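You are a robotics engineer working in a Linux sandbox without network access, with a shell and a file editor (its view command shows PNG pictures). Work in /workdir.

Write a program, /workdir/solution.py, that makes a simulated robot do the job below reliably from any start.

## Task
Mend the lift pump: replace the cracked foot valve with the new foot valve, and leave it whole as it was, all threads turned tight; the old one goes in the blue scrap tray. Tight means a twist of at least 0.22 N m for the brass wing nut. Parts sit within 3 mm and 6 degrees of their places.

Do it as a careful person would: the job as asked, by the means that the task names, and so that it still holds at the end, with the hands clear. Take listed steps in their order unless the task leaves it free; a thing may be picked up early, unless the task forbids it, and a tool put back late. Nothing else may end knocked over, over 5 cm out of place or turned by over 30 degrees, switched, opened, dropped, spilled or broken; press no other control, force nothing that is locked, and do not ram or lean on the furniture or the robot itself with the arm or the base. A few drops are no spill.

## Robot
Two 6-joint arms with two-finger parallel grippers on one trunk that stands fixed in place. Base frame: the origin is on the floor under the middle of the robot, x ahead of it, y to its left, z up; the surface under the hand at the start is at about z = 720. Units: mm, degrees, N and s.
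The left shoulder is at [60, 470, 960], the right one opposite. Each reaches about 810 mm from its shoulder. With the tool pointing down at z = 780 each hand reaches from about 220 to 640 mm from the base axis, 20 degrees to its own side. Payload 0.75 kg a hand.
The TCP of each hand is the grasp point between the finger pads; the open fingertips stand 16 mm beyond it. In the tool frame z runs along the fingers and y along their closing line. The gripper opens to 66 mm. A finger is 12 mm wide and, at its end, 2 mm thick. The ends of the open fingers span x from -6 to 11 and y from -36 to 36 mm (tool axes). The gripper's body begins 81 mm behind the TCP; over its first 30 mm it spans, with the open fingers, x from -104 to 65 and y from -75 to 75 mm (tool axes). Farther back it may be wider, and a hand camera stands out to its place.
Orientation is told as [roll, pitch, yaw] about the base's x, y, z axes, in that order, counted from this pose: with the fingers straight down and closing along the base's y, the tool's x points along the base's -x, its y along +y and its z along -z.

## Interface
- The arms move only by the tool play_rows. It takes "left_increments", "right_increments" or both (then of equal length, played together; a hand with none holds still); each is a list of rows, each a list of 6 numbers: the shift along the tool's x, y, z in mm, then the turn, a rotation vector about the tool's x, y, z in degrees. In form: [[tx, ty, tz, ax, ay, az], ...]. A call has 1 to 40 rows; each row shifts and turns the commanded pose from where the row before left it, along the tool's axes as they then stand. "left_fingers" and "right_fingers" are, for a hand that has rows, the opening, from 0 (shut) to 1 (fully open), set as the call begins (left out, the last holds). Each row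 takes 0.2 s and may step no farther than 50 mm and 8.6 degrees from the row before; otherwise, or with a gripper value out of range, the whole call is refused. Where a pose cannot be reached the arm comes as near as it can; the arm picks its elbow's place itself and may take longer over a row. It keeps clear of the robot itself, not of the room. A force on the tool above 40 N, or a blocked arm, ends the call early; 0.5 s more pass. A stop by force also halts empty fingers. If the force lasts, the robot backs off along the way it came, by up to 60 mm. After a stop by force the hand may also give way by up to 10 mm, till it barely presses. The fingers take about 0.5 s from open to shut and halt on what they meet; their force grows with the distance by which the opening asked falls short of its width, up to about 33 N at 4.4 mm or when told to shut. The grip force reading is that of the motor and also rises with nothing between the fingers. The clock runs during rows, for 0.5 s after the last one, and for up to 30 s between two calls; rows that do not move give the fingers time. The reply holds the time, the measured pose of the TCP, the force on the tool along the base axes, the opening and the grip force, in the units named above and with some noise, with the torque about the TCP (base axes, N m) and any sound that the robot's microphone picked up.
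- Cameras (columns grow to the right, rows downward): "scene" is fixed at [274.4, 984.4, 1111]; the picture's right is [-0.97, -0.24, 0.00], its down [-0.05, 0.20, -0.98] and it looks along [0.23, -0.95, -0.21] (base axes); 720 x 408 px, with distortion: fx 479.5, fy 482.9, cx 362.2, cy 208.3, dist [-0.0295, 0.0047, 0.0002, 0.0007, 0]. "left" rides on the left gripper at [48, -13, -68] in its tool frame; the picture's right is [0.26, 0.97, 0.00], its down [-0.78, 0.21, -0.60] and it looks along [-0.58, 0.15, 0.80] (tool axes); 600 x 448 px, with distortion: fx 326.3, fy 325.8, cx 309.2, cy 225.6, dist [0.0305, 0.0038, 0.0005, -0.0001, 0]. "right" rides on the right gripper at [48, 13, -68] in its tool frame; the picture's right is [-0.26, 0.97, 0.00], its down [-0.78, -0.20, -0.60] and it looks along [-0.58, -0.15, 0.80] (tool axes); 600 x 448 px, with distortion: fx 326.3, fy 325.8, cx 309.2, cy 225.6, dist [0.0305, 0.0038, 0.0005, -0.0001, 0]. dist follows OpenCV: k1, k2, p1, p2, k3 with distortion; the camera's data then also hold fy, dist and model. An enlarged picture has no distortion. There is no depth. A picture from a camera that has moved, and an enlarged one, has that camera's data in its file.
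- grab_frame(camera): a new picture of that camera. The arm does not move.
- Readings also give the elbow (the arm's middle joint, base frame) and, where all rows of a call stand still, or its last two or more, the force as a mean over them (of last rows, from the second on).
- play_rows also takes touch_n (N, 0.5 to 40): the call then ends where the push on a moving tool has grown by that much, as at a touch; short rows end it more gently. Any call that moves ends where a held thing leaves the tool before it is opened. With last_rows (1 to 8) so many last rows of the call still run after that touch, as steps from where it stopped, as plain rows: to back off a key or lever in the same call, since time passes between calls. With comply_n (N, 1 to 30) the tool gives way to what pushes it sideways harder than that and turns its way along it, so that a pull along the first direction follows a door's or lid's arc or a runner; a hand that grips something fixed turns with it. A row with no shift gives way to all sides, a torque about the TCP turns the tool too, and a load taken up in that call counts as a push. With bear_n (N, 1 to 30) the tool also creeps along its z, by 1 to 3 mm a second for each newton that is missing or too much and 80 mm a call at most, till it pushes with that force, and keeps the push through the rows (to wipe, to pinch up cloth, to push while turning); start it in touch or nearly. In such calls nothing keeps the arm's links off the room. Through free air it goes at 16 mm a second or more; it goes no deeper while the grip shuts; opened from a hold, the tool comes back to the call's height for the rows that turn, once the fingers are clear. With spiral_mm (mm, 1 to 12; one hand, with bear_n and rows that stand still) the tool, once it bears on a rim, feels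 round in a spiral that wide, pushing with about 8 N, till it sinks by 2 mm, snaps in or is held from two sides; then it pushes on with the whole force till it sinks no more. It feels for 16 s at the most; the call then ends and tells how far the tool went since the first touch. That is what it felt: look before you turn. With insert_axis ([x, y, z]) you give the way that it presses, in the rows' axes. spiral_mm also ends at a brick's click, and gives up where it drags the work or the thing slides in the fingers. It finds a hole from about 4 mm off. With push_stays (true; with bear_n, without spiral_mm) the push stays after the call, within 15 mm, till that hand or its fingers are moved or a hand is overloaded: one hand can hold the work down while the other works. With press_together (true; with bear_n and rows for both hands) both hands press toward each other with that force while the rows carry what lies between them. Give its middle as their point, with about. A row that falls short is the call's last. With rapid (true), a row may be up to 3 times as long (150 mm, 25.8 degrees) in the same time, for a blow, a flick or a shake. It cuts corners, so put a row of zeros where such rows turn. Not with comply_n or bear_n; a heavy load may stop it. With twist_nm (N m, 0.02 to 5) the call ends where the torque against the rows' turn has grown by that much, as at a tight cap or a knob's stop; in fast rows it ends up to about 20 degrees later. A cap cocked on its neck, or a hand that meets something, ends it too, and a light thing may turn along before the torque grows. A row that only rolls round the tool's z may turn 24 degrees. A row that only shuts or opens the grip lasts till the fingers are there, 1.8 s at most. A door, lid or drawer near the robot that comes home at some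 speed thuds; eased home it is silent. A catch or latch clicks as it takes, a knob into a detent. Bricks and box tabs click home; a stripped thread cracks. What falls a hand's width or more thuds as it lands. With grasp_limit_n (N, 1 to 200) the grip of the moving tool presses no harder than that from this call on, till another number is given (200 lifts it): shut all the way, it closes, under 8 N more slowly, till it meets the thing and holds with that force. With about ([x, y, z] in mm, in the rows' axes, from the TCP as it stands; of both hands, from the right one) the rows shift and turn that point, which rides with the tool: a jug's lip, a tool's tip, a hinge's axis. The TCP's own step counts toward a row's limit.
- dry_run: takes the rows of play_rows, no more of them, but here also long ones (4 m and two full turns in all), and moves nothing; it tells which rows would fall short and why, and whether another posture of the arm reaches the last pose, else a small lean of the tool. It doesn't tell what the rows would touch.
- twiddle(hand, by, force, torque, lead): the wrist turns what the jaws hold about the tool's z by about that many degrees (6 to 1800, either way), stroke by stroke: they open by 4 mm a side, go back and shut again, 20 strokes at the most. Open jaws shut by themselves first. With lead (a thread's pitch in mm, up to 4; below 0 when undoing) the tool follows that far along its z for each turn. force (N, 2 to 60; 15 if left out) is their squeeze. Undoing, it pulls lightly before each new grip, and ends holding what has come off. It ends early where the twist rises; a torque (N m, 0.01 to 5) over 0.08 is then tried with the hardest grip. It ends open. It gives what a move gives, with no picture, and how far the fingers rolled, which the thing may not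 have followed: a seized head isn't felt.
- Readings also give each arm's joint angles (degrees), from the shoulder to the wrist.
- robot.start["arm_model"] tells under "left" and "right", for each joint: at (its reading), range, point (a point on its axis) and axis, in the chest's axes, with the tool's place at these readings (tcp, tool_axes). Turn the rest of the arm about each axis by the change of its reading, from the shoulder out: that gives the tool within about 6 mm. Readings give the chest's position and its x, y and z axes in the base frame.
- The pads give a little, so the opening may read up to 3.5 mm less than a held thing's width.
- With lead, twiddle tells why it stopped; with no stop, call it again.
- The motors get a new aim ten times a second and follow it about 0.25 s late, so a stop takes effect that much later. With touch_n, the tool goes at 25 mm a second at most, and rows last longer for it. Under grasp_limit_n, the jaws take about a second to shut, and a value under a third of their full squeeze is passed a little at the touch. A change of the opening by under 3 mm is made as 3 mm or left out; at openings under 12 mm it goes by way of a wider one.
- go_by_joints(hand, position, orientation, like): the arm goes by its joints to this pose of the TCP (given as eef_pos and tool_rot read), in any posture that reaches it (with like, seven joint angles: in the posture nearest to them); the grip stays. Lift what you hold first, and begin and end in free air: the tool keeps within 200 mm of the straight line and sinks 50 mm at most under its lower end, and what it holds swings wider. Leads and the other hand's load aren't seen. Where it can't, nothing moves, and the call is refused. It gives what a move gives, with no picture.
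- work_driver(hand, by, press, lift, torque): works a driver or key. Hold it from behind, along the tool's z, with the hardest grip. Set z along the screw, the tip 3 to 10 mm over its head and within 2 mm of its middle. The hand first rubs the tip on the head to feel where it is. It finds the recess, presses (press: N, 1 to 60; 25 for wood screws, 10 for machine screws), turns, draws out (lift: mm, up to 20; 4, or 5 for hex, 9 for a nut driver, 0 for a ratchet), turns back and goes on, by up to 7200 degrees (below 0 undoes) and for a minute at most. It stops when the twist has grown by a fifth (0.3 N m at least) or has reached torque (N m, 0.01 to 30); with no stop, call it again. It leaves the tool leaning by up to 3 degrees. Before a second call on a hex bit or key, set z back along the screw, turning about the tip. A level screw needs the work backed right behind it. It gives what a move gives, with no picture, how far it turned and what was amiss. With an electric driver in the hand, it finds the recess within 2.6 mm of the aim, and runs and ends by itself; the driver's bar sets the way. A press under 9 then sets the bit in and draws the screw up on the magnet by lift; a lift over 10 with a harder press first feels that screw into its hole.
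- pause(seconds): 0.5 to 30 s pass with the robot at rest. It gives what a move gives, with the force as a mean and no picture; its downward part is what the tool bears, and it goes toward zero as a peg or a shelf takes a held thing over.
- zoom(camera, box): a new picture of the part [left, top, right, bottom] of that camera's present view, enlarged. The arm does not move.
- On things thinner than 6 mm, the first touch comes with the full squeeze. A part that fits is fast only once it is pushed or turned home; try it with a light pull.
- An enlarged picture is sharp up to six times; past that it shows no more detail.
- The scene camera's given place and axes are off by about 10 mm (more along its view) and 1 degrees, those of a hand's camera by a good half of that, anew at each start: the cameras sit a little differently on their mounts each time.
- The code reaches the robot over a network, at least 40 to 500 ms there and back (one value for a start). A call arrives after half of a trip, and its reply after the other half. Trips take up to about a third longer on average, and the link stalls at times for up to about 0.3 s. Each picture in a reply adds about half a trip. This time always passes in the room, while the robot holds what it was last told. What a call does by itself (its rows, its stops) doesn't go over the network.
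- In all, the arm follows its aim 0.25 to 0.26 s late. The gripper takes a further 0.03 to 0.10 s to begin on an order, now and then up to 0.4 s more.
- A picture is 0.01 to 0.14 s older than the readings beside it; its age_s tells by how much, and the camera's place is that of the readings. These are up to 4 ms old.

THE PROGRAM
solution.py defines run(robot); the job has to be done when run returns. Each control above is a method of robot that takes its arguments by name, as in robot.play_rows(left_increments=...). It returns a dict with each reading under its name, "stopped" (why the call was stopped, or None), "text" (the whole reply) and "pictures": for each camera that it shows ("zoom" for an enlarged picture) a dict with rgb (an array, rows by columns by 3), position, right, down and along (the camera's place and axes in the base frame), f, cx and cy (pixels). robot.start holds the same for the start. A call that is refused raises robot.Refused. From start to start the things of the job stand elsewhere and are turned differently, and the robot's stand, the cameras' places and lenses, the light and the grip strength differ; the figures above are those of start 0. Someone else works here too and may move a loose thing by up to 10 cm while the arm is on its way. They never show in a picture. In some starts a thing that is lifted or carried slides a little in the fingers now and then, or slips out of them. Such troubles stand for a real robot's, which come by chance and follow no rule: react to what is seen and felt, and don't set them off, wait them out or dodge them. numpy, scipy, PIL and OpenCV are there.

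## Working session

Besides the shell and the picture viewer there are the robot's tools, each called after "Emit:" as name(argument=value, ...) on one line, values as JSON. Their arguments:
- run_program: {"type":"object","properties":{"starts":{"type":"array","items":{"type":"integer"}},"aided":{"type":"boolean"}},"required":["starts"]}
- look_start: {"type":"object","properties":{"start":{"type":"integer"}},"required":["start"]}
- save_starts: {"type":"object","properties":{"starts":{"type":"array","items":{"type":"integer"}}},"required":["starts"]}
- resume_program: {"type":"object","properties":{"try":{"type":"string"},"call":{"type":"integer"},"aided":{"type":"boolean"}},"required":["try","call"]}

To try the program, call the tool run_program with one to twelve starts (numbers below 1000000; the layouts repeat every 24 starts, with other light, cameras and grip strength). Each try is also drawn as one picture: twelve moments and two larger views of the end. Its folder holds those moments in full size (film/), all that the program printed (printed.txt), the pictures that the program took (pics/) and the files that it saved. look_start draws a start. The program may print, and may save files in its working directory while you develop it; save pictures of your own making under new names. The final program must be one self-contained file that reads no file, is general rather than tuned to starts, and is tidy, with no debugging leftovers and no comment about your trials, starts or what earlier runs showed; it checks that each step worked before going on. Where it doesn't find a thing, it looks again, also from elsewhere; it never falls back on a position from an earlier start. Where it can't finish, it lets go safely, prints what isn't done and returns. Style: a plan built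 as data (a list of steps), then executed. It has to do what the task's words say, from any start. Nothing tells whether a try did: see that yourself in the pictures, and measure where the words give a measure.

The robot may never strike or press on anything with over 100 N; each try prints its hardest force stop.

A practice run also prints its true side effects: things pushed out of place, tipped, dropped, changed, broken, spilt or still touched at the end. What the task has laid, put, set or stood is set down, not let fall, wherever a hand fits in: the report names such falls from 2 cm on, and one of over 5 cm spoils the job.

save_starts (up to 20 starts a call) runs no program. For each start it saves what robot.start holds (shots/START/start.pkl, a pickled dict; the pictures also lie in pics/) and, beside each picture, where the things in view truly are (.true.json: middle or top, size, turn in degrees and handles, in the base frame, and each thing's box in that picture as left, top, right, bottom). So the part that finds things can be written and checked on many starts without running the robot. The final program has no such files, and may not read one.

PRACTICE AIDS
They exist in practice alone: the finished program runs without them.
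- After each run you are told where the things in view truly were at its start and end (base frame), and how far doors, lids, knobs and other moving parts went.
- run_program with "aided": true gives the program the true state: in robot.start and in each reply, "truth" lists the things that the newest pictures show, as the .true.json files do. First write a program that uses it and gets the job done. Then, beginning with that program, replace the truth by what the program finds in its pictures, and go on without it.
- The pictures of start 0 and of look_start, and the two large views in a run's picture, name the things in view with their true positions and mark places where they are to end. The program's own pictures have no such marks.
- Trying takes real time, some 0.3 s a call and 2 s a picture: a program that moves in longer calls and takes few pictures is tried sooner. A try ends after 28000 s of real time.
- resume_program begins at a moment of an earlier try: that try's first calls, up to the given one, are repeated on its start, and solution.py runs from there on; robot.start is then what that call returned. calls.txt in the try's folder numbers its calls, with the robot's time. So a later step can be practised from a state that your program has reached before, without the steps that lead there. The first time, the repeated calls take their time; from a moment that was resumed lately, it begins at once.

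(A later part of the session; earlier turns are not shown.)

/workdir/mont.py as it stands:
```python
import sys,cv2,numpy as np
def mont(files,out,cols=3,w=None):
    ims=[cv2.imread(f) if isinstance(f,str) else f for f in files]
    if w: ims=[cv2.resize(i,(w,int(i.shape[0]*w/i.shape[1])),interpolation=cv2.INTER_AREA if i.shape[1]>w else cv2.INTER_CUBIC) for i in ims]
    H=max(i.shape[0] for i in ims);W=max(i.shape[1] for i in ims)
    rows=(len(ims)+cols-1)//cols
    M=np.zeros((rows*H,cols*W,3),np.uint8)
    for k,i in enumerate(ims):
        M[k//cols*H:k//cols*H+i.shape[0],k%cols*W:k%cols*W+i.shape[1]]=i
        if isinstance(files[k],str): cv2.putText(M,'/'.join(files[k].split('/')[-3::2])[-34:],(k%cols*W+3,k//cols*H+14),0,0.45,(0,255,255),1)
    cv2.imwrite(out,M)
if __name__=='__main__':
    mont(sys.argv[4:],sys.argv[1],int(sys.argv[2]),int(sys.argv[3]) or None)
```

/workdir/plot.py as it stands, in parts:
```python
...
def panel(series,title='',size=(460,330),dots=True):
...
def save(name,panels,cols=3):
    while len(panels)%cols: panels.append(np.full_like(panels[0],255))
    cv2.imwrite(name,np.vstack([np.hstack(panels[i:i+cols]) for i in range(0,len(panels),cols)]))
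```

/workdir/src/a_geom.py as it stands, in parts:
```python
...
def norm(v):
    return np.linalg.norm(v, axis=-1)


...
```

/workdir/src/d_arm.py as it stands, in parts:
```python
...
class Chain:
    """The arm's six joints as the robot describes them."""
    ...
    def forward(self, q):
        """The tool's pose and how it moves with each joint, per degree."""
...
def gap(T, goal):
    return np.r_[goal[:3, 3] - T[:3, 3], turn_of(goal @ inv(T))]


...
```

View /workdir/v/hyst.png

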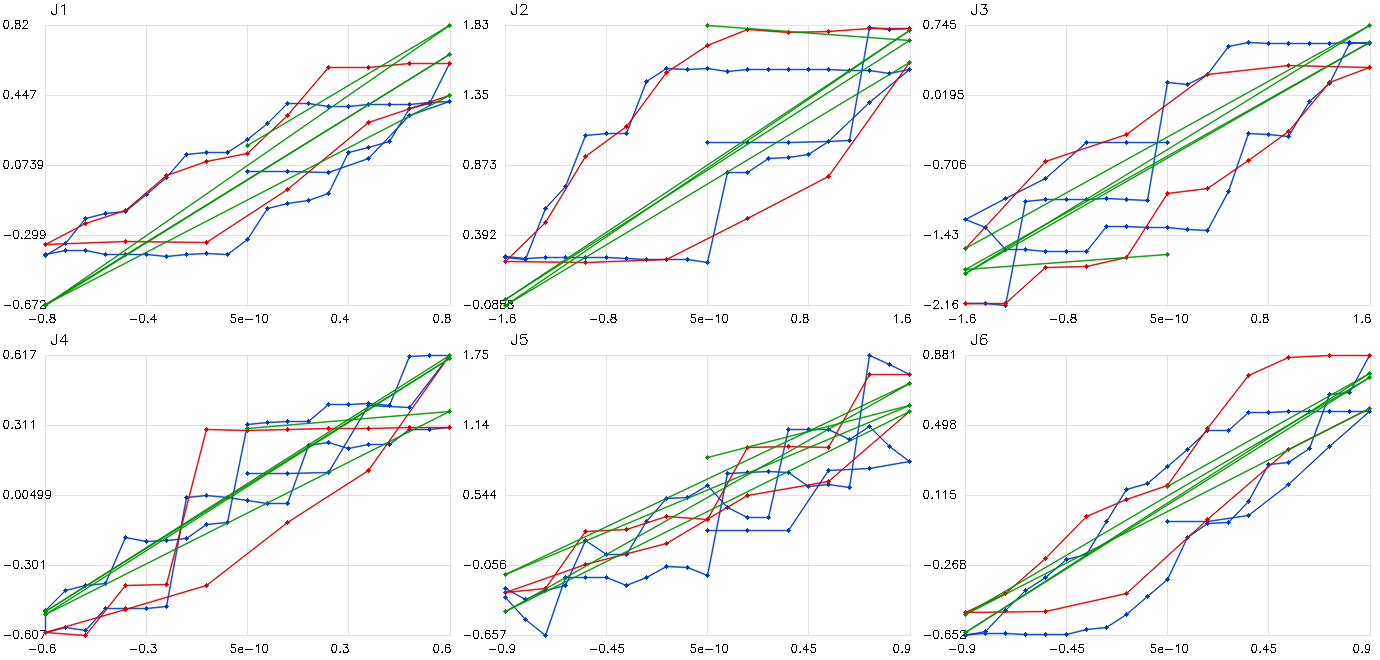

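```bash
cd /workdir; cat runs/010_start0/log.txt | cut -c1-170
```

```text
[31] hover tool [  0.59  51.3  251.75] yaw -90.16 tilt [ 0.36 -0.32] lag [-0.36 -1.71  1.22 -0.02 -0.6  -0.23] F [16.2 -5.3  4. ] Tz 0.08 w 66.1 0.1
0.0 [0. 0. 0. 0. 0. 0.] [ 0.04  1.02 -0.47  0.1   0.24 -0.03] [-0.04 -1.02  0.47 -0.1  -0.24  0.03]
0.2 [ 0.16  0.32 -0.32  0.12  0.18  0.18] [ 0.04  1.02 -0.47  0.1   0.24 -0.03] [ 0.12 -0.7   0.15  0.02 -0.06  0.21]
0.4 [ 0.32  0.64 -0.64  0.24  0.36  0.36] [ 0.04  1.02 -0.47  0.1   0.24  0.  ] [ 0.28 -0.38 -0.17  0.14  0.12  0.36]
0.6 [ 0.48  0.96 -0.96  0.36  0.54  0.54] [ 0.11  1.04 -0.85  0.4   0.76  0.17] [ 0.37 -0.08 -0.11 -0.04 -0.22  0.37]
0.8 [ 0.64  1.28 -1.28  0.48  0.72  0.72] [ 0.34  1.3  -1.06  0.39  0.77  0.38] [ 0.3  -0.02 -0.22  0.09 -0.05  0.34]
1.0 [ 0.8  1.6 -1.6  0.6  0.9  0.9] [ 0.41  1.53 -1.27  0.61  0.83  0.57] [ 0.39  0.07 -0.33 -0.01  0.07  0.33]
1.0 [ 0.8  1.6 -1.6  0.6  0.9  0.9] [ 0.41  1.53 -1.27  0.61  0.83  0.57] [ 0.39  0.07 -0.33 -0.01  0.07  0.33]
0.9 [ 0.72  1.44 -1.44  0.54  0.81  0.81] [ 0.41  1.5  -1.36  0.61  0.96  0.57] [ 0.31 -0.06 -0.08 -0.07 -0.15  0.24]
0.8 [ 0.64  1.28 -1.28  0.48  0.72  0.72] [ 0.39  1.52 -1.58  0.61  1.13  0.57] [ 0.25 -0.24  0.3  -0.13 -0.41  0.15]
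0.7 [ 0.56  1.12 -1.12  0.42  0.63  0.63] [ 0.4   1.52 -1.59  0.39  1.02  0.57] [ 0.16 -0.4   0.47  0.03 -0.39  0.06]
0.6 [ 0.48  0.96 -0.96  0.36  0.54  0.54] [ 0.4   1.53 -1.6   0.4   1.1   0.57] [ 0.08 -0.57  0.64 -0.04 -0.56 -0.03]
0.5 [ 0.4   0.8  -0.8   0.3   0.45  0.45] [ 0.39  1.53 -1.6   0.4   1.11  0.57] [ 0.01 -0.73  0.8  -0.1  -0.66 -0.12]
0.4 [ 0.32  0.64 -0.64  0.24  0.36  0.36] [ 0.39  1.53 -1.6   0.4   1.11  0.57] [-0.07 -0.89  0.96 -0.16 -0.75 -0.21]
0.3 [ 0.24  0.48 -0.48  0.18  0.27  0.27] [ 0.4   1.53 -1.35  0.32  0.35  0.47] [-0.16 -1.05  0.87 -0.14 -0.08 -0.2 ]
0.2 [ 0.16  0.32 -0.32  0.12  0.18  0.18] [ 0.4   1.53 -1.35  0.32  0.35  0.47] [-0.24 -1.21  1.03 -0.2  -0.17 -0.29]
0.1 [ 0.08  0.16 -0.16  0.06  0.09  0.09] [ 0.29  1.52 -1.36  0.32  0.44  0.36] [-0.21 -1.36  1.2  -0.26 -0.35 -0.27]
0.0 [0. 0. 0. 0. 0. 0.] [ 0.21  1.54 -1.36  0.31  0.63  0.27] [-0.21 -1.54  1.36 -0.31 -0.63 -0.27]
-0.1 [-0.08 -0.16  0.16 -0.06 -0.09 -0.09] [ 0.14  1.53 -1.38 -0.12  0.52  0.18] [-0.22 -1.69  1.54  0.06 -0.61 -0.27]
-0.2 [-0.16 -0.32  0.32 -0.12 -0.18 -0.18] [ 0.14  1.54 -1.39 -0.12  0.51  0.14] [-0.3  -1.86  1.71  0.   -0.69 -0.32]
-0.3 [-0.24 -0.48  0.48 -0.18 -0.27 -0.27] [ 0.13  1.45 -0.98 -0.18  0.32 -0.03] [-0.37 -1.93  1.46  0.   -0.59 -0.24]
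-0.4 [-0.32 -0.64  0.64 -0.24 -0.36 -0.36] [ 0.01  1.09 -0.38 -0.19  0.04 -0.21] [-0.33 -1.73  1.02 -0.05 -0.4  -0.15]
-0.5 [-0.4  -0.8   0.8  -0.3  -0.45 -0.45] [-0.08  1.09 -0.39 -0.2   0.03 -0.24] [-0.32 -1.89  1.19 -0.1  -0.48 -0.21]
-0.6 [-0.48 -0.96  0.96 -0.36 -0.54 -0.54] [-0.17  1.08 -0.41 -0.18  0.15 -0.34] [-0.31 -2.04  1.37 -0.18 -0.69 -0.2 ]
-0.7 [-0.56 -1.12  1.12 -0.42 -0.63 -0.63] [-0.18  0.72 -0.05 -0.38 -0.24 -0.41] [-0.38 -1.84  1.17 -0.04 -0.39 -0.22]
-0.8 [-0.64 -1.28  1.28 -0.48 -0.72 -0.72] [-0.21  0.58  0.14 -0.39 -0.28 -0.52] [-0.43 -1.86  1.14 -0.09 -0.44 -0.2 ]
-0.9 [-0.72 -1.44  1.44 -0.54 -0.81 -0.81] [-0.35  0.22  0.56 -0.41 -0.35 -0.63] [-0.37 -1.66  0.88 -0.13 -0.46 -0.18]
-1.0 [-0.8 -1.6  1.6 -0.6 -0.9 -0.9] [-0.41  0.24  0.56 -0.5  -0.26 -0.65] [-0.39 -1.84  1.04 -0.1  -0.64 -0.25]
-1.0 [-0.8 -1.6  1.6 -0.6 -0.9 -0.9] [-0.4   0.25  0.55 -0.6  -0.34 -0.65] [-0.4  -1.85  1.05 -0.   -0.56 -0.25]
-0.9 [-0.72 -1.44  1.44 -0.54 -0.81 -0.81] [-0.38  0.23  0.56 -0.57 -0.52 -0.64] [-0.34 -1.67  0.88  0.03 -0.29 -0.17]
-0.8 [-0.64 -1.28  1.28 -0.48 -0.72 -0.72] [-0.38  0.23  0.55 -0.59 -0.66 -0.64] [-0.26 -1.51  0.73  0.11 -0.06 -0.08]
-0.7 [-0.56 -1.12  1.12 -0.42 -0.63 -0.63] [-0.4   0.24  0.55 -0.49 -0.16 -0.65] [-0.16 -1.36  0.57  0.07 -0.47  0.02]
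-0.6 [-0.48 -0.96  0.96 -0.36 -0.54 -0.54] [-0.4   0.24  0.55 -0.49 -0.16 -0.65] [-0.08 -1.2   0.41  0.13 -0.38  0.11]
-0.5 [-0.4  -0.8   0.8  -0.3  -0.45 -0.45] [-0.4   0.24  0.55 -0.49 -0.16 -0.65] [ 0.   -1.04  0.25  0.19 -0.29  0.2 ]
-0.4 [-0.32 -0.64  0.64 -0.24 -0.36 -0.36] [-0.41  0.23  0.56 -0.48 -0.23 -0.62] [ 0.09 -0.87  0.08  0.24 -0.13  0.26]
-0.3 [-0.24 -0.48  0.48 -0.18 -0.27 -0.27] [-0.4   0.23  0.53 -0.01 -0.17 -0.61] [ 0.16 -0.71 -0.05 -0.17 -0.1   0.34]
-0.2 [-0.16 -0.32  0.32 -0.12 -0.18 -0.18] [-0.4   0.22  0.23  0.   -0.07 -0.54] [ 0.24 -0.54  0.09 -0.12 -0.11  0.36]
-0.1 [-0.08 -0.16  0.16 -0.06 -0.09 -0.09] [-0.41  0.23  0.12 -0.01 -0.07 -0.44] [ 0.33 -0.39  0.04 -0.05 -0.02  0.35]
0.0 [0. 0. 0. 0. 0. 0.] [-0.32  0.2   0.15 -0.02 -0.14 -0.35] [ 0.32 -0.2  -0.15  0.02  0.14  0.35]
0.1 [ 0.08  0.16 -0.16  0.06  0.09  0.09] [-0.16  0.82 -1.07 -0.03  0.73 -0.12] [ 0.24 -0.66  0.91  0.09 -0.64  0.21]
0.2 [ 0.16  0.32 -0.32  0.12  0.18  0.18] [-0.13  0.82 -1.07 -0.03  0.74 -0.04] [ 0.29 -0.5   0.75  0.15 -0.56  0.22]
0.3 [ 0.24  0.48 -0.48  0.18  0.27  0.27] [-0.12  0.92 -1.05  0.22  0.75 -0.03] [ 0.36 -0.44  0.57 -0.04 -0.48  0.3 ]
0.4 [ 0.32  0.64 -0.64  0.24  0.36  0.36] [-0.08  0.92 -1.07  0.23  0.74  0.08] [ 0.4  -0.28  0.43  0.01 -0.38  0.28]
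0.5 [ 0.4   0.8  -0.8   0.3   0.45  0.45] [ 0.14  0.94 -1.06  0.21  0.62  0.28] [ 0.26 -0.14  0.26  0.09 -0.17  0.17]
0.6 [ 0.48  0.96 -0.96  0.36  0.54  0.54] [ 0.17  1.03 -1.06  0.22  0.63  0.29] [ 0.31 -0.07  0.1   0.14 -0.09  0.25]
0.7 [ 0.56  1.12 -1.12  0.42  0.63  0.63] [ 0.2   1.04 -1.08  0.23  0.61  0.37] [ 0.36  0.08 -0.04  0.19  0.02  0.26]
0.8 [ 0.64  1.28 -1.28  0.48  0.72  0.72] [ 0.37  1.82 -2.16  0.29  1.75  0.67] [ 0.27 -0.54  0.88  0.19 -1.03  0.05]
0.9 [ 0.72  1.44 -1.44  0.54  0.81  0.81] [ 0.4   1.8  -2.14  0.29  1.66  0.68] [ 0.32 -0.36  0.7   0.25 -0.85  0.13]
1.0 [ 0.8  1.6 -1.6  0.6  0.9  0.9] [ 0.62  1.81 -2.14  0.3   1.58  0.88] [ 0.18 -0.21  0.54  0.3  -0.68  0.02]
1.0 [ 0.8  1.6 -1.6  0.6  0.9  0.9] [ 0.62  1.81 -2.14  0.3   1.58  0.88] [ 0.18 -0.21  0.54  0.3  -0.68  0.02]
0.8 [ 0.64  1.28 -1.28  0.48  0.72  0.72] [ 0.62  1.81 -2.14  0.3   1.58  0.88] [ 0.02 -0.53  0.86  0.18 -0.86 -0.16]
0.6 [ 0.48  0.96 -0.96  0.36  0.54  0.54] [ 0.59  1.79 -1.77  0.29  0.95  0.87] [-0.11 -0.83  0.81  0.07 -0.41 -0.33]
0.4 [ 0.32  0.64 -0.64  0.24  0.36  0.36] [ 0.59  1.78 -1.76  0.29  0.96  0.77] [-0.27 -1.14  1.12 -0.05 -0.6  -0.41]
0.2 [ 0.16  0.32 -0.32  0.12  0.18  0.18] [ 0.34  1.8  -1.66  0.29  0.95  0.48] [-0.18 -1.48  1.34 -0.17 -0.77 -0.3 ]
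0.0 [0. 0. 0. 0. 0. 0.] [ 0.13  1.69 -1.01  0.29  0.34  0.17] [-0.13 -1.69  1.01 -0.29 -0.34 -0.17]
-0.2 [-0.16 -0.32  0.32 -0.12 -0.18 -0.18] [ 0.09  1.51 -0.95  0.29  0.36  0.09] [-0.25 -1.83  1.27 -0.41 -0.54 -0.27]
-0.4 [-0.32 -0.64  0.64 -0.24 -0.36 -0.36] [ 0.02  1.14 -0.66 -0.39  0.25 -0.  ] [-0.34 -1.78  1.3   0.15 -0.61 -0.36]
-0.6 [-0.48 -0.96  0.96 -0.36 -0.54 -0.54] [-0.17  0.93 -0.36 -0.39  0.23 -0.23] [-0.31 -1.89  1.32  0.03 -0.77 -0.31]
-0.8 [-0.64 -1.28  1.28 -0.48 -0.72 -0.72] [-0.24  0.48  0.15 -0.61 -0.26 -0.43] [-0.4  -1.76  1.13  0.13 -0.46 -0.29]
-1.0 [-0.8 -1.6  1.6 -0.6 -0.9 -0.9] [-0.35  0.21  0.31 -0.59 -0.29 -0.53] [-0.45 -1.81  1.29 -0.01 -0.61 -0.37]
-1.0 [-0.8 -1.6  1.6 -0.6 -0.9 -0.9] [-0.35  0.21  0.31 -0.59 -0.29 -0.53] [-0.45 -1.81  1.29 -0.01 -0.61 -0.37]
-0.6 [-0.48 -0.96  0.96 -0.36 -0.54 -0.54] [-0.33  0.2   0.33 -0.5  -0.05 -0.52] [-0.15 -1.16  0.63  0.14 -0.49 -0.02]
-0.2 [-0.16 -0.32  0.32 -0.12 -0.18 -0.18] [-0.34  0.22  0.23 -0.39  0.13 -0.42] [ 0.18 -0.54  0.09  0.27 -0.31  0.24]
0.2 [ 0.16  0.32 -0.32  0.12  0.18  0.18] [-0.05  0.51 -0.39 -0.11  0.54 -0.02] [ 0.21 -0.19  0.07  0.23 -0.36  0.2 ]
0.6 [ 0.48  0.96 -0.96  0.36  0.54  0.54] [ 0.3   0.79 -0.67  0.11  0.66  0.37] [ 0.18  0.17 -0.29  0.25 -0.12  0.17]
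1.0 [ 0.8  1.6 -1.6  0.6  0.9  0.9] [ 0.44  1.57 -1.57  0.62  1.26  0.59] [ 0.36  0.03 -0.03 -0.02 -0.36  0.31]
-1 [-0.8 -1.6  1.6 -0.6 -0.9 -0.9] [-0.67 -0.09  0.75 -0.5  -0.45 -0.54] [-0.13 -1.51  0.85 -0.1  -0.45 -0.36]
1 [ 0.8  1.6 -1.6  0.6  0.9  0.9] [ 0.66  1.79 -1.84  0.6   1.5   0.76] [ 0.14 -0.19  0.24 -0.   -0.6   0.14]
-1 [-0.8 -1.6  1.6 -0.6 -0.9 -0.9] [-0.67 -0.05  0.56 -0.52 -0.14 -0.64] [-0.13 -1.55  1.04 -0.08 -0.76 -0.26]
1 [ 0.8  1.6 -1.6  0.6  0.9  0.9] [ 0.82  1.72 -1.79  0.37  1.32  0.78] [-0.02 -0.12  0.19  0.23 -0.42  0.12]
0 [0. 0. 0. 0. 0. 0.] [ 0.18  1.83 -1.64  0.3   0.87  0.16] [-0.18 -1.83  1.64 -0.3  -0.87 -0.16]
0 [0. 0. 0. 0. 0. 0.] [ 0.18  1.83 -1.64  0.3   0.87  0.16] [-0.18 -1.83  1.64 -0.3  -0.87 -0.16]
0 [0. 0. 0. 0. 0. 0.] [ 0.18  1.83 -1.64  0.3   0.87  0.16] [-0.18 -1.83  1.64 -0.3  -0.87 -0.16]
```

```bash
cd /workdir; cat src/*.py > lib.py; python - <<'E'
import pickle,numpy as np
from plot import *
from lib import *
np.set_printoptions(suppress=True,linewidth=200,precision=2)
st=pickle.load(open('shots/0/start.pkl','rb'));ch=Chain(st,'left')
d=pickle.load(open('runs/010_start0/hyst.pkl','rb'))
aim=np.array([x[0] for x in d]);q=np.array([x[1] for x in d])
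tau=[]
for a,qq,F,M in d:
    J=ch.forward(qq)[1].copy();J[:3]*=180/np.pi/1000
    tau.append(J.T@np.r_[F,M])
tau=np.array(tau)
save('v/hyst2.png',[panel([(aim[:,j]-q[:,j],tau[:,j])],f'J{j+1}') for j in range(6)])
print(ch.axes,ch.points,q[0])
for i in range(len(d)): print(i,(aim-q)[i],tau[i])
E
```

```text
[[ 0.    0.   -1.  ]
 [ 0.31  0.95  0.  ]
 [ 0.31  0.95  0.  ]
 [-0.92  0.3  -0.26]
 [ 0.31  0.95  0.  ]
 [ 0.02 -0.01  1.  ]] [[  60.   470.1  912. ]
 [  60.   470.1  960. ]
 [  89.   460.6 1264.3]
 [ 272.5  400.6 1316.3]
 [ 364.3  370.6 1342.3]
 [ 362.2  371.4 1237.6]] [ 14.48  33.71  54.47   2.71  92.09 -75.6 ]
0 [-0.04 -1.02  0.47 -0.1  -0.24  0.03] [ 0.16  0.24 -0.2   0.01 -0.37  0.04]
1 [ 0.12 -0.7   0.15  0.02 -0.06  0.21] [-0.14  0.12 -0.47 -0.16 -0.49 -0.03]
2 [ 0.28 -0.38 -0.17  0.14  0.12  0.36] [-0.16  0.86  0.72 -0.17  0.2  -0.1 ]
3 [ 0.37 -0.08 -0.11 -0.04 -0.22  0.37] [ 0.43  1.75  4.2  -0.03  3.04 -0.08]
4 [ 0.3  -0.02 -0.22  0.09 -0.05  0.34] [-0.3   1.48  3.67 -0.29  2.79 -0.09]
5 [ 0.39  0.07 -0.33 -0.01  0.07  0.33] [-0.17  1.51  3.99 -0.23  3.   -0.1 ]
6 [ 0.39  0.07 -0.33 -0.01  0.07  0.33] [-0.04  2.09  4.39 -0.2   3.07 -0.08]
7 [ 0.31 -0.06 -0.08 -0.07 -0.15  0.24] [-0.13  1.89  3.97 -0.27  2.77 -0.1 ]
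8 [ 0.25 -0.24  0.3  -0.13 -0.41  0.15] [ 0.27  2.    4.21 -0.08  2.95 -0.05]
9 [ 0.16 -0.4   0.47  0.03 -0.39  0.06] [-0.    0.16  1.33 -0.01  1.27 -0.08]
10 [ 0.08 -0.57  0.64 -0.04 -0.56 -0.03] [ 0.16  2.32  4.12 -0.05  2.69 -0.05]
11 [ 0.01 -0.73  0.8  -0.1  -0.66 -0.12] [-0.03  0.18  1.01  0.03  0.92  0.03]
12 [-0.07 -0.89  0.96 -0.16 -0.75 -0.21] [-0.01  0.46  0.9   0.07  0.61  0.05]
13 [-0.16 -1.05  0.87 -0.14 -0.08 -0.2 ] [-0.44 -1.72 -3.63  0.04 -2.53  0.12]
14 [-0.24 -1.21  1.03 -0.2  -0.17 -0.29] [ 0.2  -1.6  -3.43  0.22 -2.39  0.04]
15 [-0.21 -1.36  1.2  -0.26 -0.35 -0.27] [ 0.26 -0.31 -1.56  0.19 -1.43  0.06]
16 [-0.21 -1.54  1.36 -0.31 -0.63 -0.27] [ 0.63  0.39 -0.54  0.3  -0.82  0.08]
17 [-0.22 -1.69  1.54  0.06 -0.61 -0.27] [ 0.25 -1.88 -4.07  0.24 -2.87  0.08]
18 [-0.3  -1.86  1.71  0.   -0.69 -0.32] [-0.2  -0.54 -2.65  0.03 -2.36  0.08]
19 [-0.37 -1.93  1.46  0.   -0.59 -0.24] [ 0.13 -0.84 -3.89  0.22 -3.29  0.08]
20 [-0.33 -1.73  1.02 -0.05 -0.4  -0.15] [ 0.63 -0.07 -2.65  0.32 -2.56  0.03]
21 [-0.32 -1.89  1.19 -0.1  -0.48 -0.21] [ 0.14 -0.54 -2.91  0.18 -2.54  0.07]
22 [-0.31 -2.04  1.37 -0.18 -0.69 -0.2 ] [ 0.18 -0.36 -2.95  0.16 -2.71  0.06]
23 [-0.38 -1.84  1.17 -0.04 -0.39 -0.22] [ 0.41 -1.18 -4.22  0.34 -3.36  0.12]
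24 [-0.43 -1.86  1.14 -0.09 -0.44 -0.2 ] [ 0.17 -0.25 -2.59  0.15 -2.4   0.07]
25 [-0.37 -1.66  0.88 -0.13 -0.46 -0.18] [ 0.38  0.12 -1.89  0.24 -1.94  0.1 ]
26 [-0.39 -1.84  1.04 -0.1  -0.64 -0.25] [-0.15  0.13 -2.    0.09 -1.97  0.1 ]
27 [-0.4  -1.85  1.05 -0.   -0.56 -0.25] [ 0.13  0.25 -2.07  0.18 -2.08  0.09]
28 [-0.34 -1.67  0.88  0.03 -0.29 -0.17] [-0.35 -0.56 -3.13 -0.05 -2.62  0.09]
29 [-0.26 -1.51  0.73  0.11 -0.06 -0.08] [ 0.3  -0.73 -3.19  0.22 -2.61  0.05]
30 [-0.16 -1.36  0.57  0.07 -0.47  0.02] [ 0.09  1.74  1.42 -0.04  0.33 -0.01]
31 [-0.08 -1.2   0.41  0.13 -0.38  0.11] [-0.36  1.13  0.93 -0.18  0.31 -0.02]
32 [ 0.   -1.04  0.25  0.19 -0.29  0.2 ] [ 0.02  1.93  2.54 -0.1   1.32 -0.08]
33 [ 0.09 -0.87  0.08  0.24 -0.13  0.26] [-0.4   1.9   2.77 -0.26  1.61 -0.05]
34 [ 0.16 -0.71 -0.05 -0.17 -0.1   0.34] [ 0.    1.86  3.13 -0.14  1.93 -0.06]
35 [ 0.24 -0.54  0.09 -0.12 -0.11  0.36] [-0.16  1.76  3.46 -0.22  2.33 -0.07]
36 [ 0.33 -0.39  0.04 -0.05 -0.02  0.35] [-0.05  1.64  3.81 -0.18  2.77 -0.12]
37 [ 0.32 -0.2  -0.15  0.02  0.14  0.35] [-0.55  1.    2.51 -0.32  1.93 -0.1 ]
38 [ 0.24 -0.66  0.91  0.09 -0.64  0.21] [ 0.1   1.31  3.53  0.    2.68 -0.1 ]
39 [ 0.29 -0.5   0.75  0.15 -0.56  0.22] [-0.13  1.31  3.25 -0.1   2.44 -0.07]
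40 [ 0.36 -0.44  0.57 -0.04 -0.48  0.3 ] [ 0.09  0.78  3.01 -0.14  2.49 -0.12]
41 [ 0.4  -0.28  0.43  0.01 -0.38  0.28] [-0.38  1.8   4.05 -0.34  2.91 -0.07]
42 [ 0.26 -0.14  0.26  0.09 -0.17  0.17] [-0.43  0.56  2.2  -0.26  1.88 -0.07]
43 [ 0.31 -0.07  0.1   0.14 -0.09  0.25] [ 0.41  1.79  4.15  0.03  3.03 -0.07]
44 [ 0.36  0.08 -0.04  0.19  0.02  0.26] [-0.29  1.27  3.34 -0.25  2.6  -0.08]
45 [ 0.27 -0.54  0.88  0.19 -1.03  0.05] [ 0.02  1.35  3.78 -0.19  2.9  -0.05]
46 [ 0.32 -0.36  0.7   0.25 -0.85  0.13] [-0.36  1.16  2.8  -0.28  2.17 -0.09]
47 [ 0.18 -0.21  0.54  0.3  -0.68  0.02] [-0.35  0.03  1.89 -0.22  1.87 -0.1 ]
48 [ 0.18 -0.21  0.54  0.3  -0.68  0.02] [-0.17  0.71  2.17 -0.24  1.79 -0.1 ]
49 [ 0.02 -0.53  0.86  0.18 -0.86 -0.16] [ 0.09 -0.42  0.72 -0.06  0.97 -0.02]
50 [-0.11 -0.83  0.81  0.07 -0.41 -0.33] [ 0.07 -1.61 -2.84  0.07 -1.83  0.06]
51 [-0.27 -1.14  1.12 -0.05 -0.6  -0.41] [ 0.27 -0.7  -2.1   0.13 -1.73  0.11]
52 [-0.18 -1.48  1.34 -0.17 -0.77 -0.3 ] [ 0.04 -1.19 -3.55  0.07 -2.77  0.12]
53 [-0.13 -1.69  1.01 -0.29 -0.34 -0.17] [ 0.47 -0.86 -3.95  0.32 -3.33  0.06]
54 [-0.25 -1.83  1.27 -0.41 -0.54 -0.27] [-0.6  -0.51 -3.6  -0.14 -3.28  0.05]
55 [-0.34 -1.78  1.3   0.15 -0.61 -0.36] [ 0.11 -0.33 -3.09  0.07 -2.85  0.09]
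56 [-0.31 -1.89  1.32  0.03 -0.77 -0.31] [-0.33 -1.07 -4.15 -0.06 -3.36  0.11]
57 [-0.4  -1.76  1.13  0.13 -0.46 -0.29] [ 0.22 -0.95 -3.98  0.27 -3.27  0.09]
58 [-0.45 -1.81  1.29 -0.01 -0.61 -0.37] [ 0.5  -0.52 -3.65  0.36 -3.24  0.11]
59 [-0.45 -1.81  1.29 -0.01 -0.61 -0.37] [-0.03 -0.91 -4.06  0.09 -3.42  0.05]
60 [-0.15 -1.16  0.63  0.14 -0.49 -0.02] [ 0.05  0.11 -1.43 -0.   -1.41  0.02]
61 [ 0.18 -0.54  0.09  0.27 -0.31  0.24] [-0.26  1.78  3.22 -0.25  2.04 -0.07]
62 [ 0.21 -0.19  0.07  0.23 -0.36  0.2 ] [-0.25  1.82  4.02 -0.27  2.83 -0.09]
63 [ 0.18  0.17 -0.29  0.25 -0.12  0.17] [-0.38  1.55  3.9  -0.3   2.88 -0.08]
64 [ 0.36  0.03 -0.03 -0.02 -0.36  0.31] [-0.01  1.    2.57 -0.18  2.01 -0.11]
65 [-0.13 -1.51  0.85 -0.1  -0.45 -0.36] [-0.04 -0.9  -4.1   0.09 -3.37  0.11]
66 [ 0.14 -0.19  0.24 -0.   -0.6   0.14] [-0.01  1.49  3.94 -0.18  2.98 -0.08]
67 [-0.13 -1.55  1.04 -0.08 -0.76 -0.26] [ 0.09 -0.38 -3.68  0.12 -3.28  0.05]
68 [-0.02 -0.12  0.19  0.23 -0.42  0.12] [ 0.13  1.23  3.68 -0.13  2.89 -0.07]
69 [-0.18 -1.83  1.64 -0.3  -0.87 -0.16] [ 0.2  -1.07 -3.68  0.23 -3.    0.1 ]
70 [-0.18 -1.83  1.64 -0.3  -0.87 -0.16] [-0.2  -0.89 -3.48  0.11 -2.87  0.08]
71 [-0.18 -1.83  1.64 -0.3  -0.87 -0.16] [ 0.35 -1.06 -3.51  0.27 -2.81  0.07]
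```

View /workdir/v/hyst2.png

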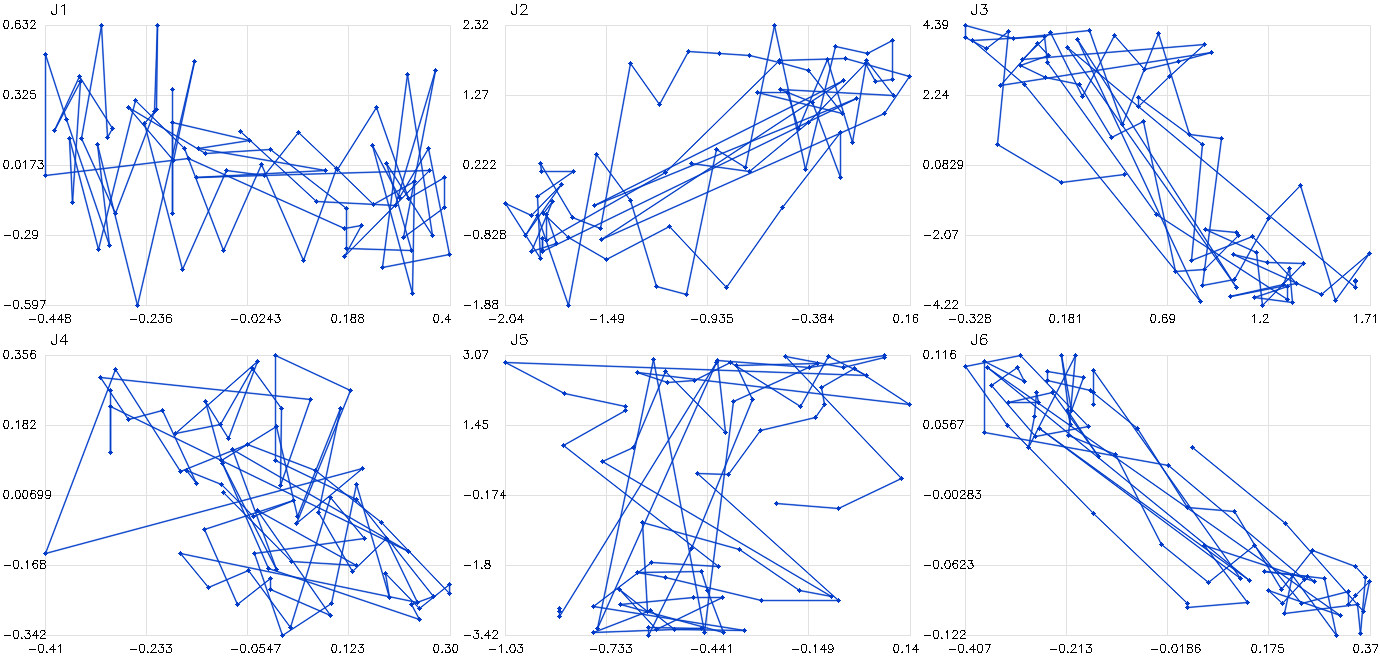

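```bash
cd /workdir; python - <<'E'
import pickle,numpy as np
from plot import *
from lib import *
np.set_printoptions(suppress=True,linewidth=200,precision=2)
st=pickle.load(open('shots/0/start.pkl','rb'));ch=Chain(st,'left')
d=pickle.load(open('runs/010_start0/hyst.pkl','rb'))
aim=np.array([x[0] for x in d]);q=np.array([x[1] for x in d])
T0,J=ch.forward(aim[0]);print(J)
for i in range(len(d)): print(i,gap(T0,ch.forward(aim[i])[0]),gap(T0,ch.forward(q[i])[0]),d[i][2],d[i][3])
E
```

```text
[[-2.39  0.56 -3.16 -0.87 -3.37  0.  ]
 [-8.64 -0.14  0.81 -3.37  0.87 -0.  ]
 [-0.   -8.96 -5.26  0.16 -0.03  0.  ]
 [ 0.    0.25  0.25 -0.97  0.25  0.  ]
 [ 0.    0.97  0.97  0.25  0.97  0.05]
 [-1.    0.   -0.   -0.04 -0.05  1.  ]]
0 [0. 0. 0. 0. 0. 0.] [ 1.03 -0.98 -6.69  0.1   0.79 -0.08] [ 1.4 -0.8 -0.5] [ 0.05 -0.07  0.04]
1 [ 0.09 -1.94 -1.17 -0.07  0.21  0.01] [ 1.03 -0.98 -6.69  0.1   0.79 -0.08] [ 2.7 -0.4  0. ] [ 0.11  0.02 -0.03]
2 [ 0.17 -3.87 -2.35 -0.14  0.43  0.01] [ 1.04 -0.97 -6.69  0.1   0.79 -0.05] [-1.   0.8 -1.8] [ 0.04 -0.05 -0.1 ]
3 [ 0.23 -5.81 -3.53 -0.21  0.64  0.02] [ 0.07 -2.45 -4.78 -0.14  1.02  0.01] [-15.4   3.6  -4.5] [ 0.04 -0.13 -0.07]
4 [ 0.28 -7.74 -4.72 -0.27  0.85  0.02] [ 0.26 -4.58 -6.1  -0.11  1.1  -0.01] [-13.    4.5  -3.5] [ 0.07  0.03 -0.09]
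5 [ 0.32 -9.68 -5.91 -0.34  1.07  0.03] [ 0.45 -6.15 -6.98 -0.31  1.23  0.09] [-14.8   4.8  -3.9] [ 0.   -0.1  -0.09]
6 [ 0.32 -9.68 -5.91 -0.34  1.07  0.03] [ 0.45 -6.15 -6.98 -0.31  1.23  0.09] [-15.1   4.6  -5. ] [ 0.02 -0.08 -0.08]
7 [ 0.3  -8.71 -5.31 -0.3   0.96  0.03] [ 0.29 -6.06 -6.29 -0.3   1.25  0.09] [-13.7   4.4  -4.6] [ 0.05 -0.11 -0.09]
8 [ 0.28 -7.74 -4.72 -0.27  0.85  0.02] [ 0.44 -5.96 -5.29 -0.31  1.22  0.09] [-14.8   3.8  -4.9] [ 0.03 -0.11 -0.04]
9 [ 0.26 -6.78 -4.12 -0.24  0.75  0.02] [ 1.04 -5.35 -5.28 -0.13  1.05  0.11] [-5.7  1.8 -0.5] [-0.03  0.08 -0.08]
10 [ 0.23 -5.81 -3.53 -0.21  0.64  0.02] [ 0.81 -5.34 -5.29 -0.12  1.12  0.1 ] [-13.4   3.6  -5.4] [-0.03 -0.07 -0.04]
11 [ 0.2  -4.84 -2.94 -0.17  0.53  0.02] [ 0.81 -5.25 -5.29 -0.12  1.13  0.11] [-4.2  1.2 -0.5] [-0.04  0.06  0.03]
12 [ 0.17 -3.87 -2.35 -0.14  0.43  0.01] [ 0.81 -5.25 -5.29 -0.12  1.13  0.11] [-3.1  0.8 -1.1] [-0.08  0.    0.05]
13 [ 0.13 -2.9  -1.76 -0.1   0.32  0.01] [ 2.58 -5.56 -6.68 -0.17  0.63  0.03] [12.8 -3.   4.2] [-0.05  0.12  0.11]
14 [ 0.09 -1.94 -1.17 -0.07  0.21  0.01] [ 2.58 -5.56 -6.68 -0.17  0.63  0.03] [12.  -3.9  4. ] [-0.01  0.14  0.03]
15 [ 0.05 -0.97 -0.59 -0.04  0.11  0.  ] [ 2.58 -4.57 -6.47 -0.16  0.68  0.04] [ 6.1 -2.4  0.7] [-0.07 -0.11  0.07]
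16 [0. 0. 0. 0. 0. 0.] [ 2.17 -3.65 -6.67 -0.1   0.87  0.02] [ 3.  -2.3 -0.8] [-0.05 -0.11  0.09]
17 [-0.05  0.97  0.59  0.04 -0.11 -0.  ] [ 3.14 -1.68 -6.58  0.28  0.64  0.02] [14.2 -4.6  4.6] [-0.01  0.11  0.07]
18 [-0.1   1.94  1.17  0.07 -0.21 -0.01] [ 3.21 -1.68 -6.58  0.29  0.62 -0.02] [10.9 -2.8  1.4] [-0.06 -0.1   0.08]
19 [-0.16  2.91  1.75  0.11 -0.32 -0.01] [ 2.62 -1.23 -7.88  0.37  0.71 -0.17] [16.1 -4.9  2.6] [-0.05  0.09  0.08]
20 [-0.22  3.87  2.33  0.14 -0.42 -0.01] [ 1.77  0.15 -7.79  0.37  0.66 -0.21] [11.9 -4.6  0.7] [-0.03 -0.02  0.03]
21 [-0.28  4.84  2.92  0.18 -0.53 -0.02] [ 2.05  0.95 -7.79  0.37  0.65 -0.15] [12.  -3.7  1.6] [-0.06 -0.02  0.07]
22 [-0.35  5.81  3.5   0.22 -0.63 -0.02] [ 1.91  1.76 -7.53  0.37  0.73 -0.16] [12.6 -3.9  1.2] [-0.04 -0.07  0.06]
23 [-0.42  6.78  4.08  0.25 -0.74 -0.03] [ 2.08  2.55 -6.29  0.48  0.31 -0.2 ] [16.5 -5.5  3.4] [-0.04  0.12  0.11]
24 [-0.49  7.75  4.65  0.29 -0.85 -0.03] [ 1.63  2.95 -5.97  0.49  0.31 -0.28] [11.2 -3.5  1. ] [-0.03 -0.05  0.07]
25 [-0.57  8.72  5.23  0.33 -0.95 -0.03] [ 0.69  4.51 -4.97  0.5   0.29 -0.25] [ 8.7 -3.3  0.1] [-0.05 -0.08  0.1 ]
26 [-0.65  9.68  5.81  0.37 -1.06 -0.04] [ 0.58  5.42 -5.16  0.61  0.38 -0.21] [ 9.8 -2.5  0.4] [-0.07  0.07  0.1 ]
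27 [-0.65  9.68  5.81  0.37 -1.06 -0.04] [ 0.95  5.63 -5.19  0.69  0.28 -0.21] [10.4 -3.2  0.3] [-0.04  0.11  0.09]
28 [-0.57  8.72  5.23  0.33 -0.95 -0.03] [ 1.48  5.24 -5.09  0.62  0.09 -0.22] [13.4 -3.   2.1] [0.02 0.13 0.08]
29 [-0.49  7.75  4.65  0.29 -0.85 -0.03] [ 1.98  5.14 -5.07  0.6  -0.04 -0.21] [12.8 -4.1  2.3] [-0.02  0.08  0.05]
30 [-0.42  6.78  4.08  0.25 -0.74 -0.03] [ 0.27  5.43 -5.07  0.62  0.46 -0.22] [-2.1  0.4 -3.7] [ 0.01 -0.1  -0.01]
31 [-0.35  5.81  3.5   0.22 -0.63 -0.02] [ 0.27  5.43 -5.07  0.62  0.46 -0.22] [-0.9  1.  -2.1] [ 0.04  0.08 -0.02]
32 [-0.28  4.84  2.92  0.18 -0.53 -0.02] [ 0.27  5.43 -5.07  0.62  0.46 -0.22] [-6.7  1.9 -4.3] [ 0.01 -0.08 -0.08]
33 [-0.22  3.87  2.33  0.14 -0.42 -0.01] [ 0.48  5.44 -5.08  0.6   0.4  -0.18] [-7.5  2.9 -4.1] [ 0.04  0.01 -0.05]
34 [-0.16  2.91  1.75  0.11 -0.32 -0.01] [-0.05  3.75 -4.78  0.15  0.54 -0.2 ] [-9.6  2.7 -4.3] [ 0.03 -0.07 -0.06]
35 [-0.1   1.94  1.17  0.07 -0.21 -0.01] [ 0.56  3.54 -3.18  0.09  0.35 -0.14] [-11.3   3.5  -4.2] [ 0.05 -0.05 -0.07]
36 [-0.05  0.97  0.59  0.04 -0.11 -0.  ] [ 0.94  3.54 -2.68  0.07  0.25 -0.03] [-13.2   3.9  -4. ] [ 0.04  0.   -0.12]
37 [0. 0. 0. 0. 0. 0.] [ 0.89  2.82 -2.58  0.07  0.18 -0.02] [-8.5  3.6 -2.3] [ 0.05  0.09 -0.1 ]
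38 [ 0.05 -0.97 -0.59 -0.04  0.11  0.  ] [ 1.75  1.12 -1.78  0.15  0.46  0.01] [-13.2   3.6  -3.5] [-0.08 -0.04 -0.1 ]
39 [ 0.09 -1.94 -1.17 -0.07  0.21  0.01] [ 1.66  0.92 -1.78  0.15  0.47  0.06] [-11.7   3.6  -3.3] [-0.04  0.   -0.07]
40 [ 0.13 -2.9  -1.76 -0.1   0.32  0.01] [ 1.38 -0.07 -2.68 -0.06  0.64  0.04] [-12.1   3.4  -2.3] [ 0.06 -0.04 -0.12]
41 [ 0.17 -3.87 -2.35 -0.14  0.43  0.01] [ 1.36 -0.45 -2.68 -0.08  0.64  0.11] [-14.1   4.8  -4.5] [ 0.06 -0.08 -0.07]
42 [ 0.2  -4.84 -2.94 -0.17  0.53  0.02] [ 1.25 -2.37 -2.87 -0.07  0.55  0.1 ] [-8.5  3.4 -1.5] [ 0.04  0.05 -0.07]
43 [ 0.23 -5.81 -3.53 -0.21  0.64  0.02] [ 1.17 -2.66 -3.67 -0.06  0.65  0.08] [-14.9   3.5  -4.4] [ 0.   -0.03 -0.07]
44 [ 0.26 -6.78 -4.12 -0.24  0.75  0.02] [ 1.23 -2.95 -3.68 -0.07  0.63  0.13] [-11.9   4.1  -3. ] [ 0.06  0.08 -0.08]
45 [ 0.28 -7.74 -4.72 -0.27  0.85  0.02] [ 0.68 -4.68 -4.98  0.09  1.46  0.2 ] [-14.6   4.2  -3.7] [ 0.06 -0.15 -0.04]
46 [ 0.3  -8.71 -5.31 -0.3   0.96  0.03] [ 0.81 -4.97 -4.98  0.07  1.39  0.18] [-9.7  3.7 -2.6] [ 0.07  0.1  -0.1 ]
47 [ 0.32 -9.68 -5.91 -0.34  1.07  0.03] [ 0.59 -6.95 -5.    0.04  1.31  0.17] [-8.6  3.4 -0.5] [ 0.02  0.03 -0.1 ]
48 [ 0.32 -9.68 -5.91 -0.34  1.07  0.03] [ 0.59 -6.95 -5.    0.04  1.31  0.17] [-8.1  2.9 -1.7] [ 0.11  0.05 -0.1 ]
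49 [ 0.28 -7.74 -4.72 -0.27  0.85  0.02] [ 0.59 -6.95 -5.    0.04  1.31  0.17] [-4.6  1.2  0.6] [ 0.08  0.   -0.02]
50 [ 0.23 -5.81 -3.53 -0.21  0.64  0.02] [ 1.58 -6.97 -6.79 -0.03  1.05  0.22] [ 9.2 -2.9  3.8] [0.07 0.08 0.05]
51 [ 0.17 -3.87 -2.35 -0.14  0.43  0.01] [ 1.5  -6.97 -6.79 -0.02  1.06  0.11] [ 7.7 -3.   1.6] [ 0.03 -0.1   0.11]
52 [ 0.09 -1.94 -1.17 -0.07  0.21  0.01] [ 1.87 -4.68 -7.49  0.    1.15  0.08] [13.7 -4.2  3.2] [0.09 0.07 0.11]
53 [0. 0. 0. 0. 0. 0.] [ 2.31 -2.88 -9.91 -0.02  1.07  0.01] [16.2 -5.6  2.6] [-0.01  0.09  0.05]
54 [-0.1   1.94  1.17  0.07 -0.21 -0.01] [ 2.09 -2.46 -8.49 -0.05  0.96 -0.03] [15.7 -3.3  1.6] [-0.02 -0.08  0.05]
55 [-0.22  3.87  2.33  0.14 -0.42 -0.01] [ 2.15  0.67 -6.79  0.56  0.6  -0.02] [13.5 -4.1  1.3] [ 0.04 -0.04  0.09]
56 [-0.35  5.81  3.5   0.22 -0.63 -0.02] [ 1.57  2.55 -6.57  0.58  0.67 -0.06] [16.9 -4.1  3.2] [0.07 0.1  0.1 ]
57 [-0.49  7.75  4.65  0.29 -0.85 -0.03] [ 1.73  3.93 -5.17  0.68  0.19 -0.16] [16.  -4.9  2.9] [-0.07  0.09  0.09]
58 [-0.65  9.68  5.81  0.37 -1.06 -0.04] [ 1.44  5.02 -3.58  0.63  0.06 -0.14] [15.3 -5.3  1.9] [-0.07  0.    0.11]
59 [-0.65  9.68  5.81  0.37 -1.06 -0.04] [ 1.44  5.02 -3.58  0.63  0.06 -0.14] [16.4 -4.4  2.7] [-0.03 -0.02  0.05]
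60 [-0.35  5.81  3.5   0.22 -0.63 -0.02] [ 0.46  4.73 -3.6   0.6   0.32 -0.17] [ 7.  -2.   0.3] [0.06 0.03 0.02]
61 [-0.1   1.94  1.17  0.07 -0.21 -0.01] [ 0.06  4.53 -3.28  0.52  0.46 -0.08] [-10.2   3.4  -4.3] [ 0.03 -0.11 -0.07]
62 [ 0.09 -1.94 -1.17 -0.07  0.21  0.01] [-0.07  0.93 -2.5   0.27  0.6   0.01] [-13.9   4.5  -4.6] [ 0.03 -0.1  -0.09]
63 [ 0.23 -5.81 -3.53 -0.21  0.64  0.02] [-0.53 -3.06 -3.6   0.09  0.81  0.03] [-14.    4.9  -4. ] [ 0.02 -0.08 -0.08]
64 [ 0.32 -9.68 -5.91 -0.34  1.07  0.03] [-0.12 -6.28 -5.81 -0.26  1.41  0.05] [-9.2  2.9 -2.3] [ 0.09  0.06 -0.11]
65 [-0.65  9.68  5.81  0.37 -1.06 -0.04] [ 1.08  7.7  -3.18  0.53  0.05  0.17] [16.8 -4.5  3. ] [0.03 0.11 0.1 ]
66 [ 0.32 -9.68 -5.91 -0.34  1.07  0.03] [-0.51 -8.16 -6.41 -0.2   1.6  -0.  ] [-14.8   4.5  -3.9] [ 0.02 -0.11 -0.07]
67 [-0.65  9.68  5.81  0.37 -1.06 -0.04] [ 0.66  7.91 -2.58  0.59  0.21  0.06] [16.2 -4.5  1.9] [0.01 0.08 0.05]
68 [ 0.32 -9.68 -5.91 -0.34  1.07  0.03] [-0.27 -8.88 -6.08 -0.02  1.34 -0.12] [-14.3   4.1  -3.3] [ 0.05 -0.09 -0.07]
69 [0. 0. 0. 0. 0. 0.] [ 2.47 -3.38 -7.88 -0.02  1.11 -0.07] [14.5 -4.7  2.9] [-0.02  0.05  0.1 ]
70 [0. 0. 0. 0. 0. 0.] [ 2.47 -3.38 -7.88 -0.02  1.11 -0.07] [14.3 -3.8  2.6] [-0.06  0.1   0.08]
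71 [0. 0. 0. 0. 0. 0.] [ 2.47 -3.38 -7.88 -0.02  1.11 -0.07] [13.7 -4.7  2.9] [-0.01  0.08  0.07]
```

```bash
cd /workdir
python - <<'E'
import json,glob,numpy as np
for s in range(24):
    T={}
    for f in sorted(glob.glob(f'shots/{s}/pics/*.true.json')):
        d=json.load(open(f));d=d if isinstance(d,list) else d.get('things',d)
        for t in d:
            if 'centre' in t: T.setdefault(t['name'],t)
    h=T.get('pump head');c=np.array(h['centre'][:2]);a=np.radians(h['yaw']+90);R=np.array([[np.cos(a),np.sin(a)],[-np.sin(a),np.cos(a)]])
    print(s,c,h['yaw'],{n[:14]:(np.round(R@(np.array(t['centre'][:2])-c)).astype(int).tolist(),t['yaw']) for n,t in T.items() if not any(w in n for w in('pump','wing')) and np.linalg.norm(np.array(t['centre'][:2])-c)<520})
E
python mont.py v/sc.png 3 600 shots/{1,3,5,7,10,13}/pics/*scene.png
```

```text
0 [555. 280.] -90.0 {'new foot valve': ([-159, 10], -60.0)}
1 [505. 330.] -90.0 {'new foot valve': ([-153, 36], 127.0)}
2 [555. 280.] -90.0 {'new foot valve': ([-164, -17], 102.0), 'blue scrap tra': ([-75, -320], -90.0)}
3 [455. 280.] -90.0 {'new foot valve': ([-122, 83], 94.0), 'blue scrap tra': ([-75, -320], -90.0)}
4 [555. 280.] -90.0 {'new foot valve': ([-174, 11], -120.0), 'blue scrap tra': ([-75, -320], -90.0)}
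5 [505. 330.] -90.0 {'new foot valve': ([-157, 33], -8.0)}
6 [505. 330.] -90.0 {'new foot valve': ([-166, 48], 66.0)}
7 [ 555. -159.] -135.0 {'new foot valve': ([-178, -18], 129.0), 'blue scrap tra': ([-75, -320], -135.0)}
8 [555. 280.] -90.0 {'new foot valve': ([-258, 116], -133.0)}
9 [455. 330.] -90.0 {'new foot valve': ([-154, 29], -111.0)}
10 [505. 330.] -90.0 {'new foot valve': ([-243, 63], 23.0)}
11 [505. 330.] -90.0 {'new foot valve': ([-142, -6], 148.0)}
12 [555. 280.] -90.0 {'new foot valve': ([-129, -10], -95.0), 'blue scrap tra': ([-75, -320], -90.0)}
13 [455. 330.] -90.0 {'new foot valve': ([-127, 83], 40.0)}
14 [455. 280.] -90.0 {'new foot valve': ([-120, -20], 5.0), 'blue scrap tra': ([-75, -320], -90.0), 'leaflet': ([218, -6], -79.0)}
15 [555. 280.] -90.0 {'new foot valve': ([-202, -12], 154.0), 'blue scrap tra': ([-75, -320], -90.0)}
16 [455. 280.] -90.0 {'new foot valve': ([-104, 163], 23.0)}
17 [555. 280.] -90.0 {'new foot valve': ([-156, -9], -156.0), 'blue scrap tra': ([-75, -320], -90.0)}
18 [555. 280.] -90.0 {'new foot valve': ([-122, 25], -167.0), 'blue scrap tra': ([-75, -320], -90.0)}
19 [455. 330.] -90.0 {'new foot valve': ([-152, -11], -178.0)}
20 [455. 280.] -90.0 {'new foot valve': ([-152, -44], 156.0)}
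21 [555. 280.] -90.0 {'new foot valve': ([-166, 70], 29.0), 'blue scrap tra': ([-75, -320], -90.0)}
22 [555. 280.] -90.0 {'new foot valve': ([-185, 105], 99.0)}
23 [555. 280.] -90.0 {'new foot valve': ([-204, -6], 95.0), 'blue scrap tra': ([-75, -320], -90.0)}
```

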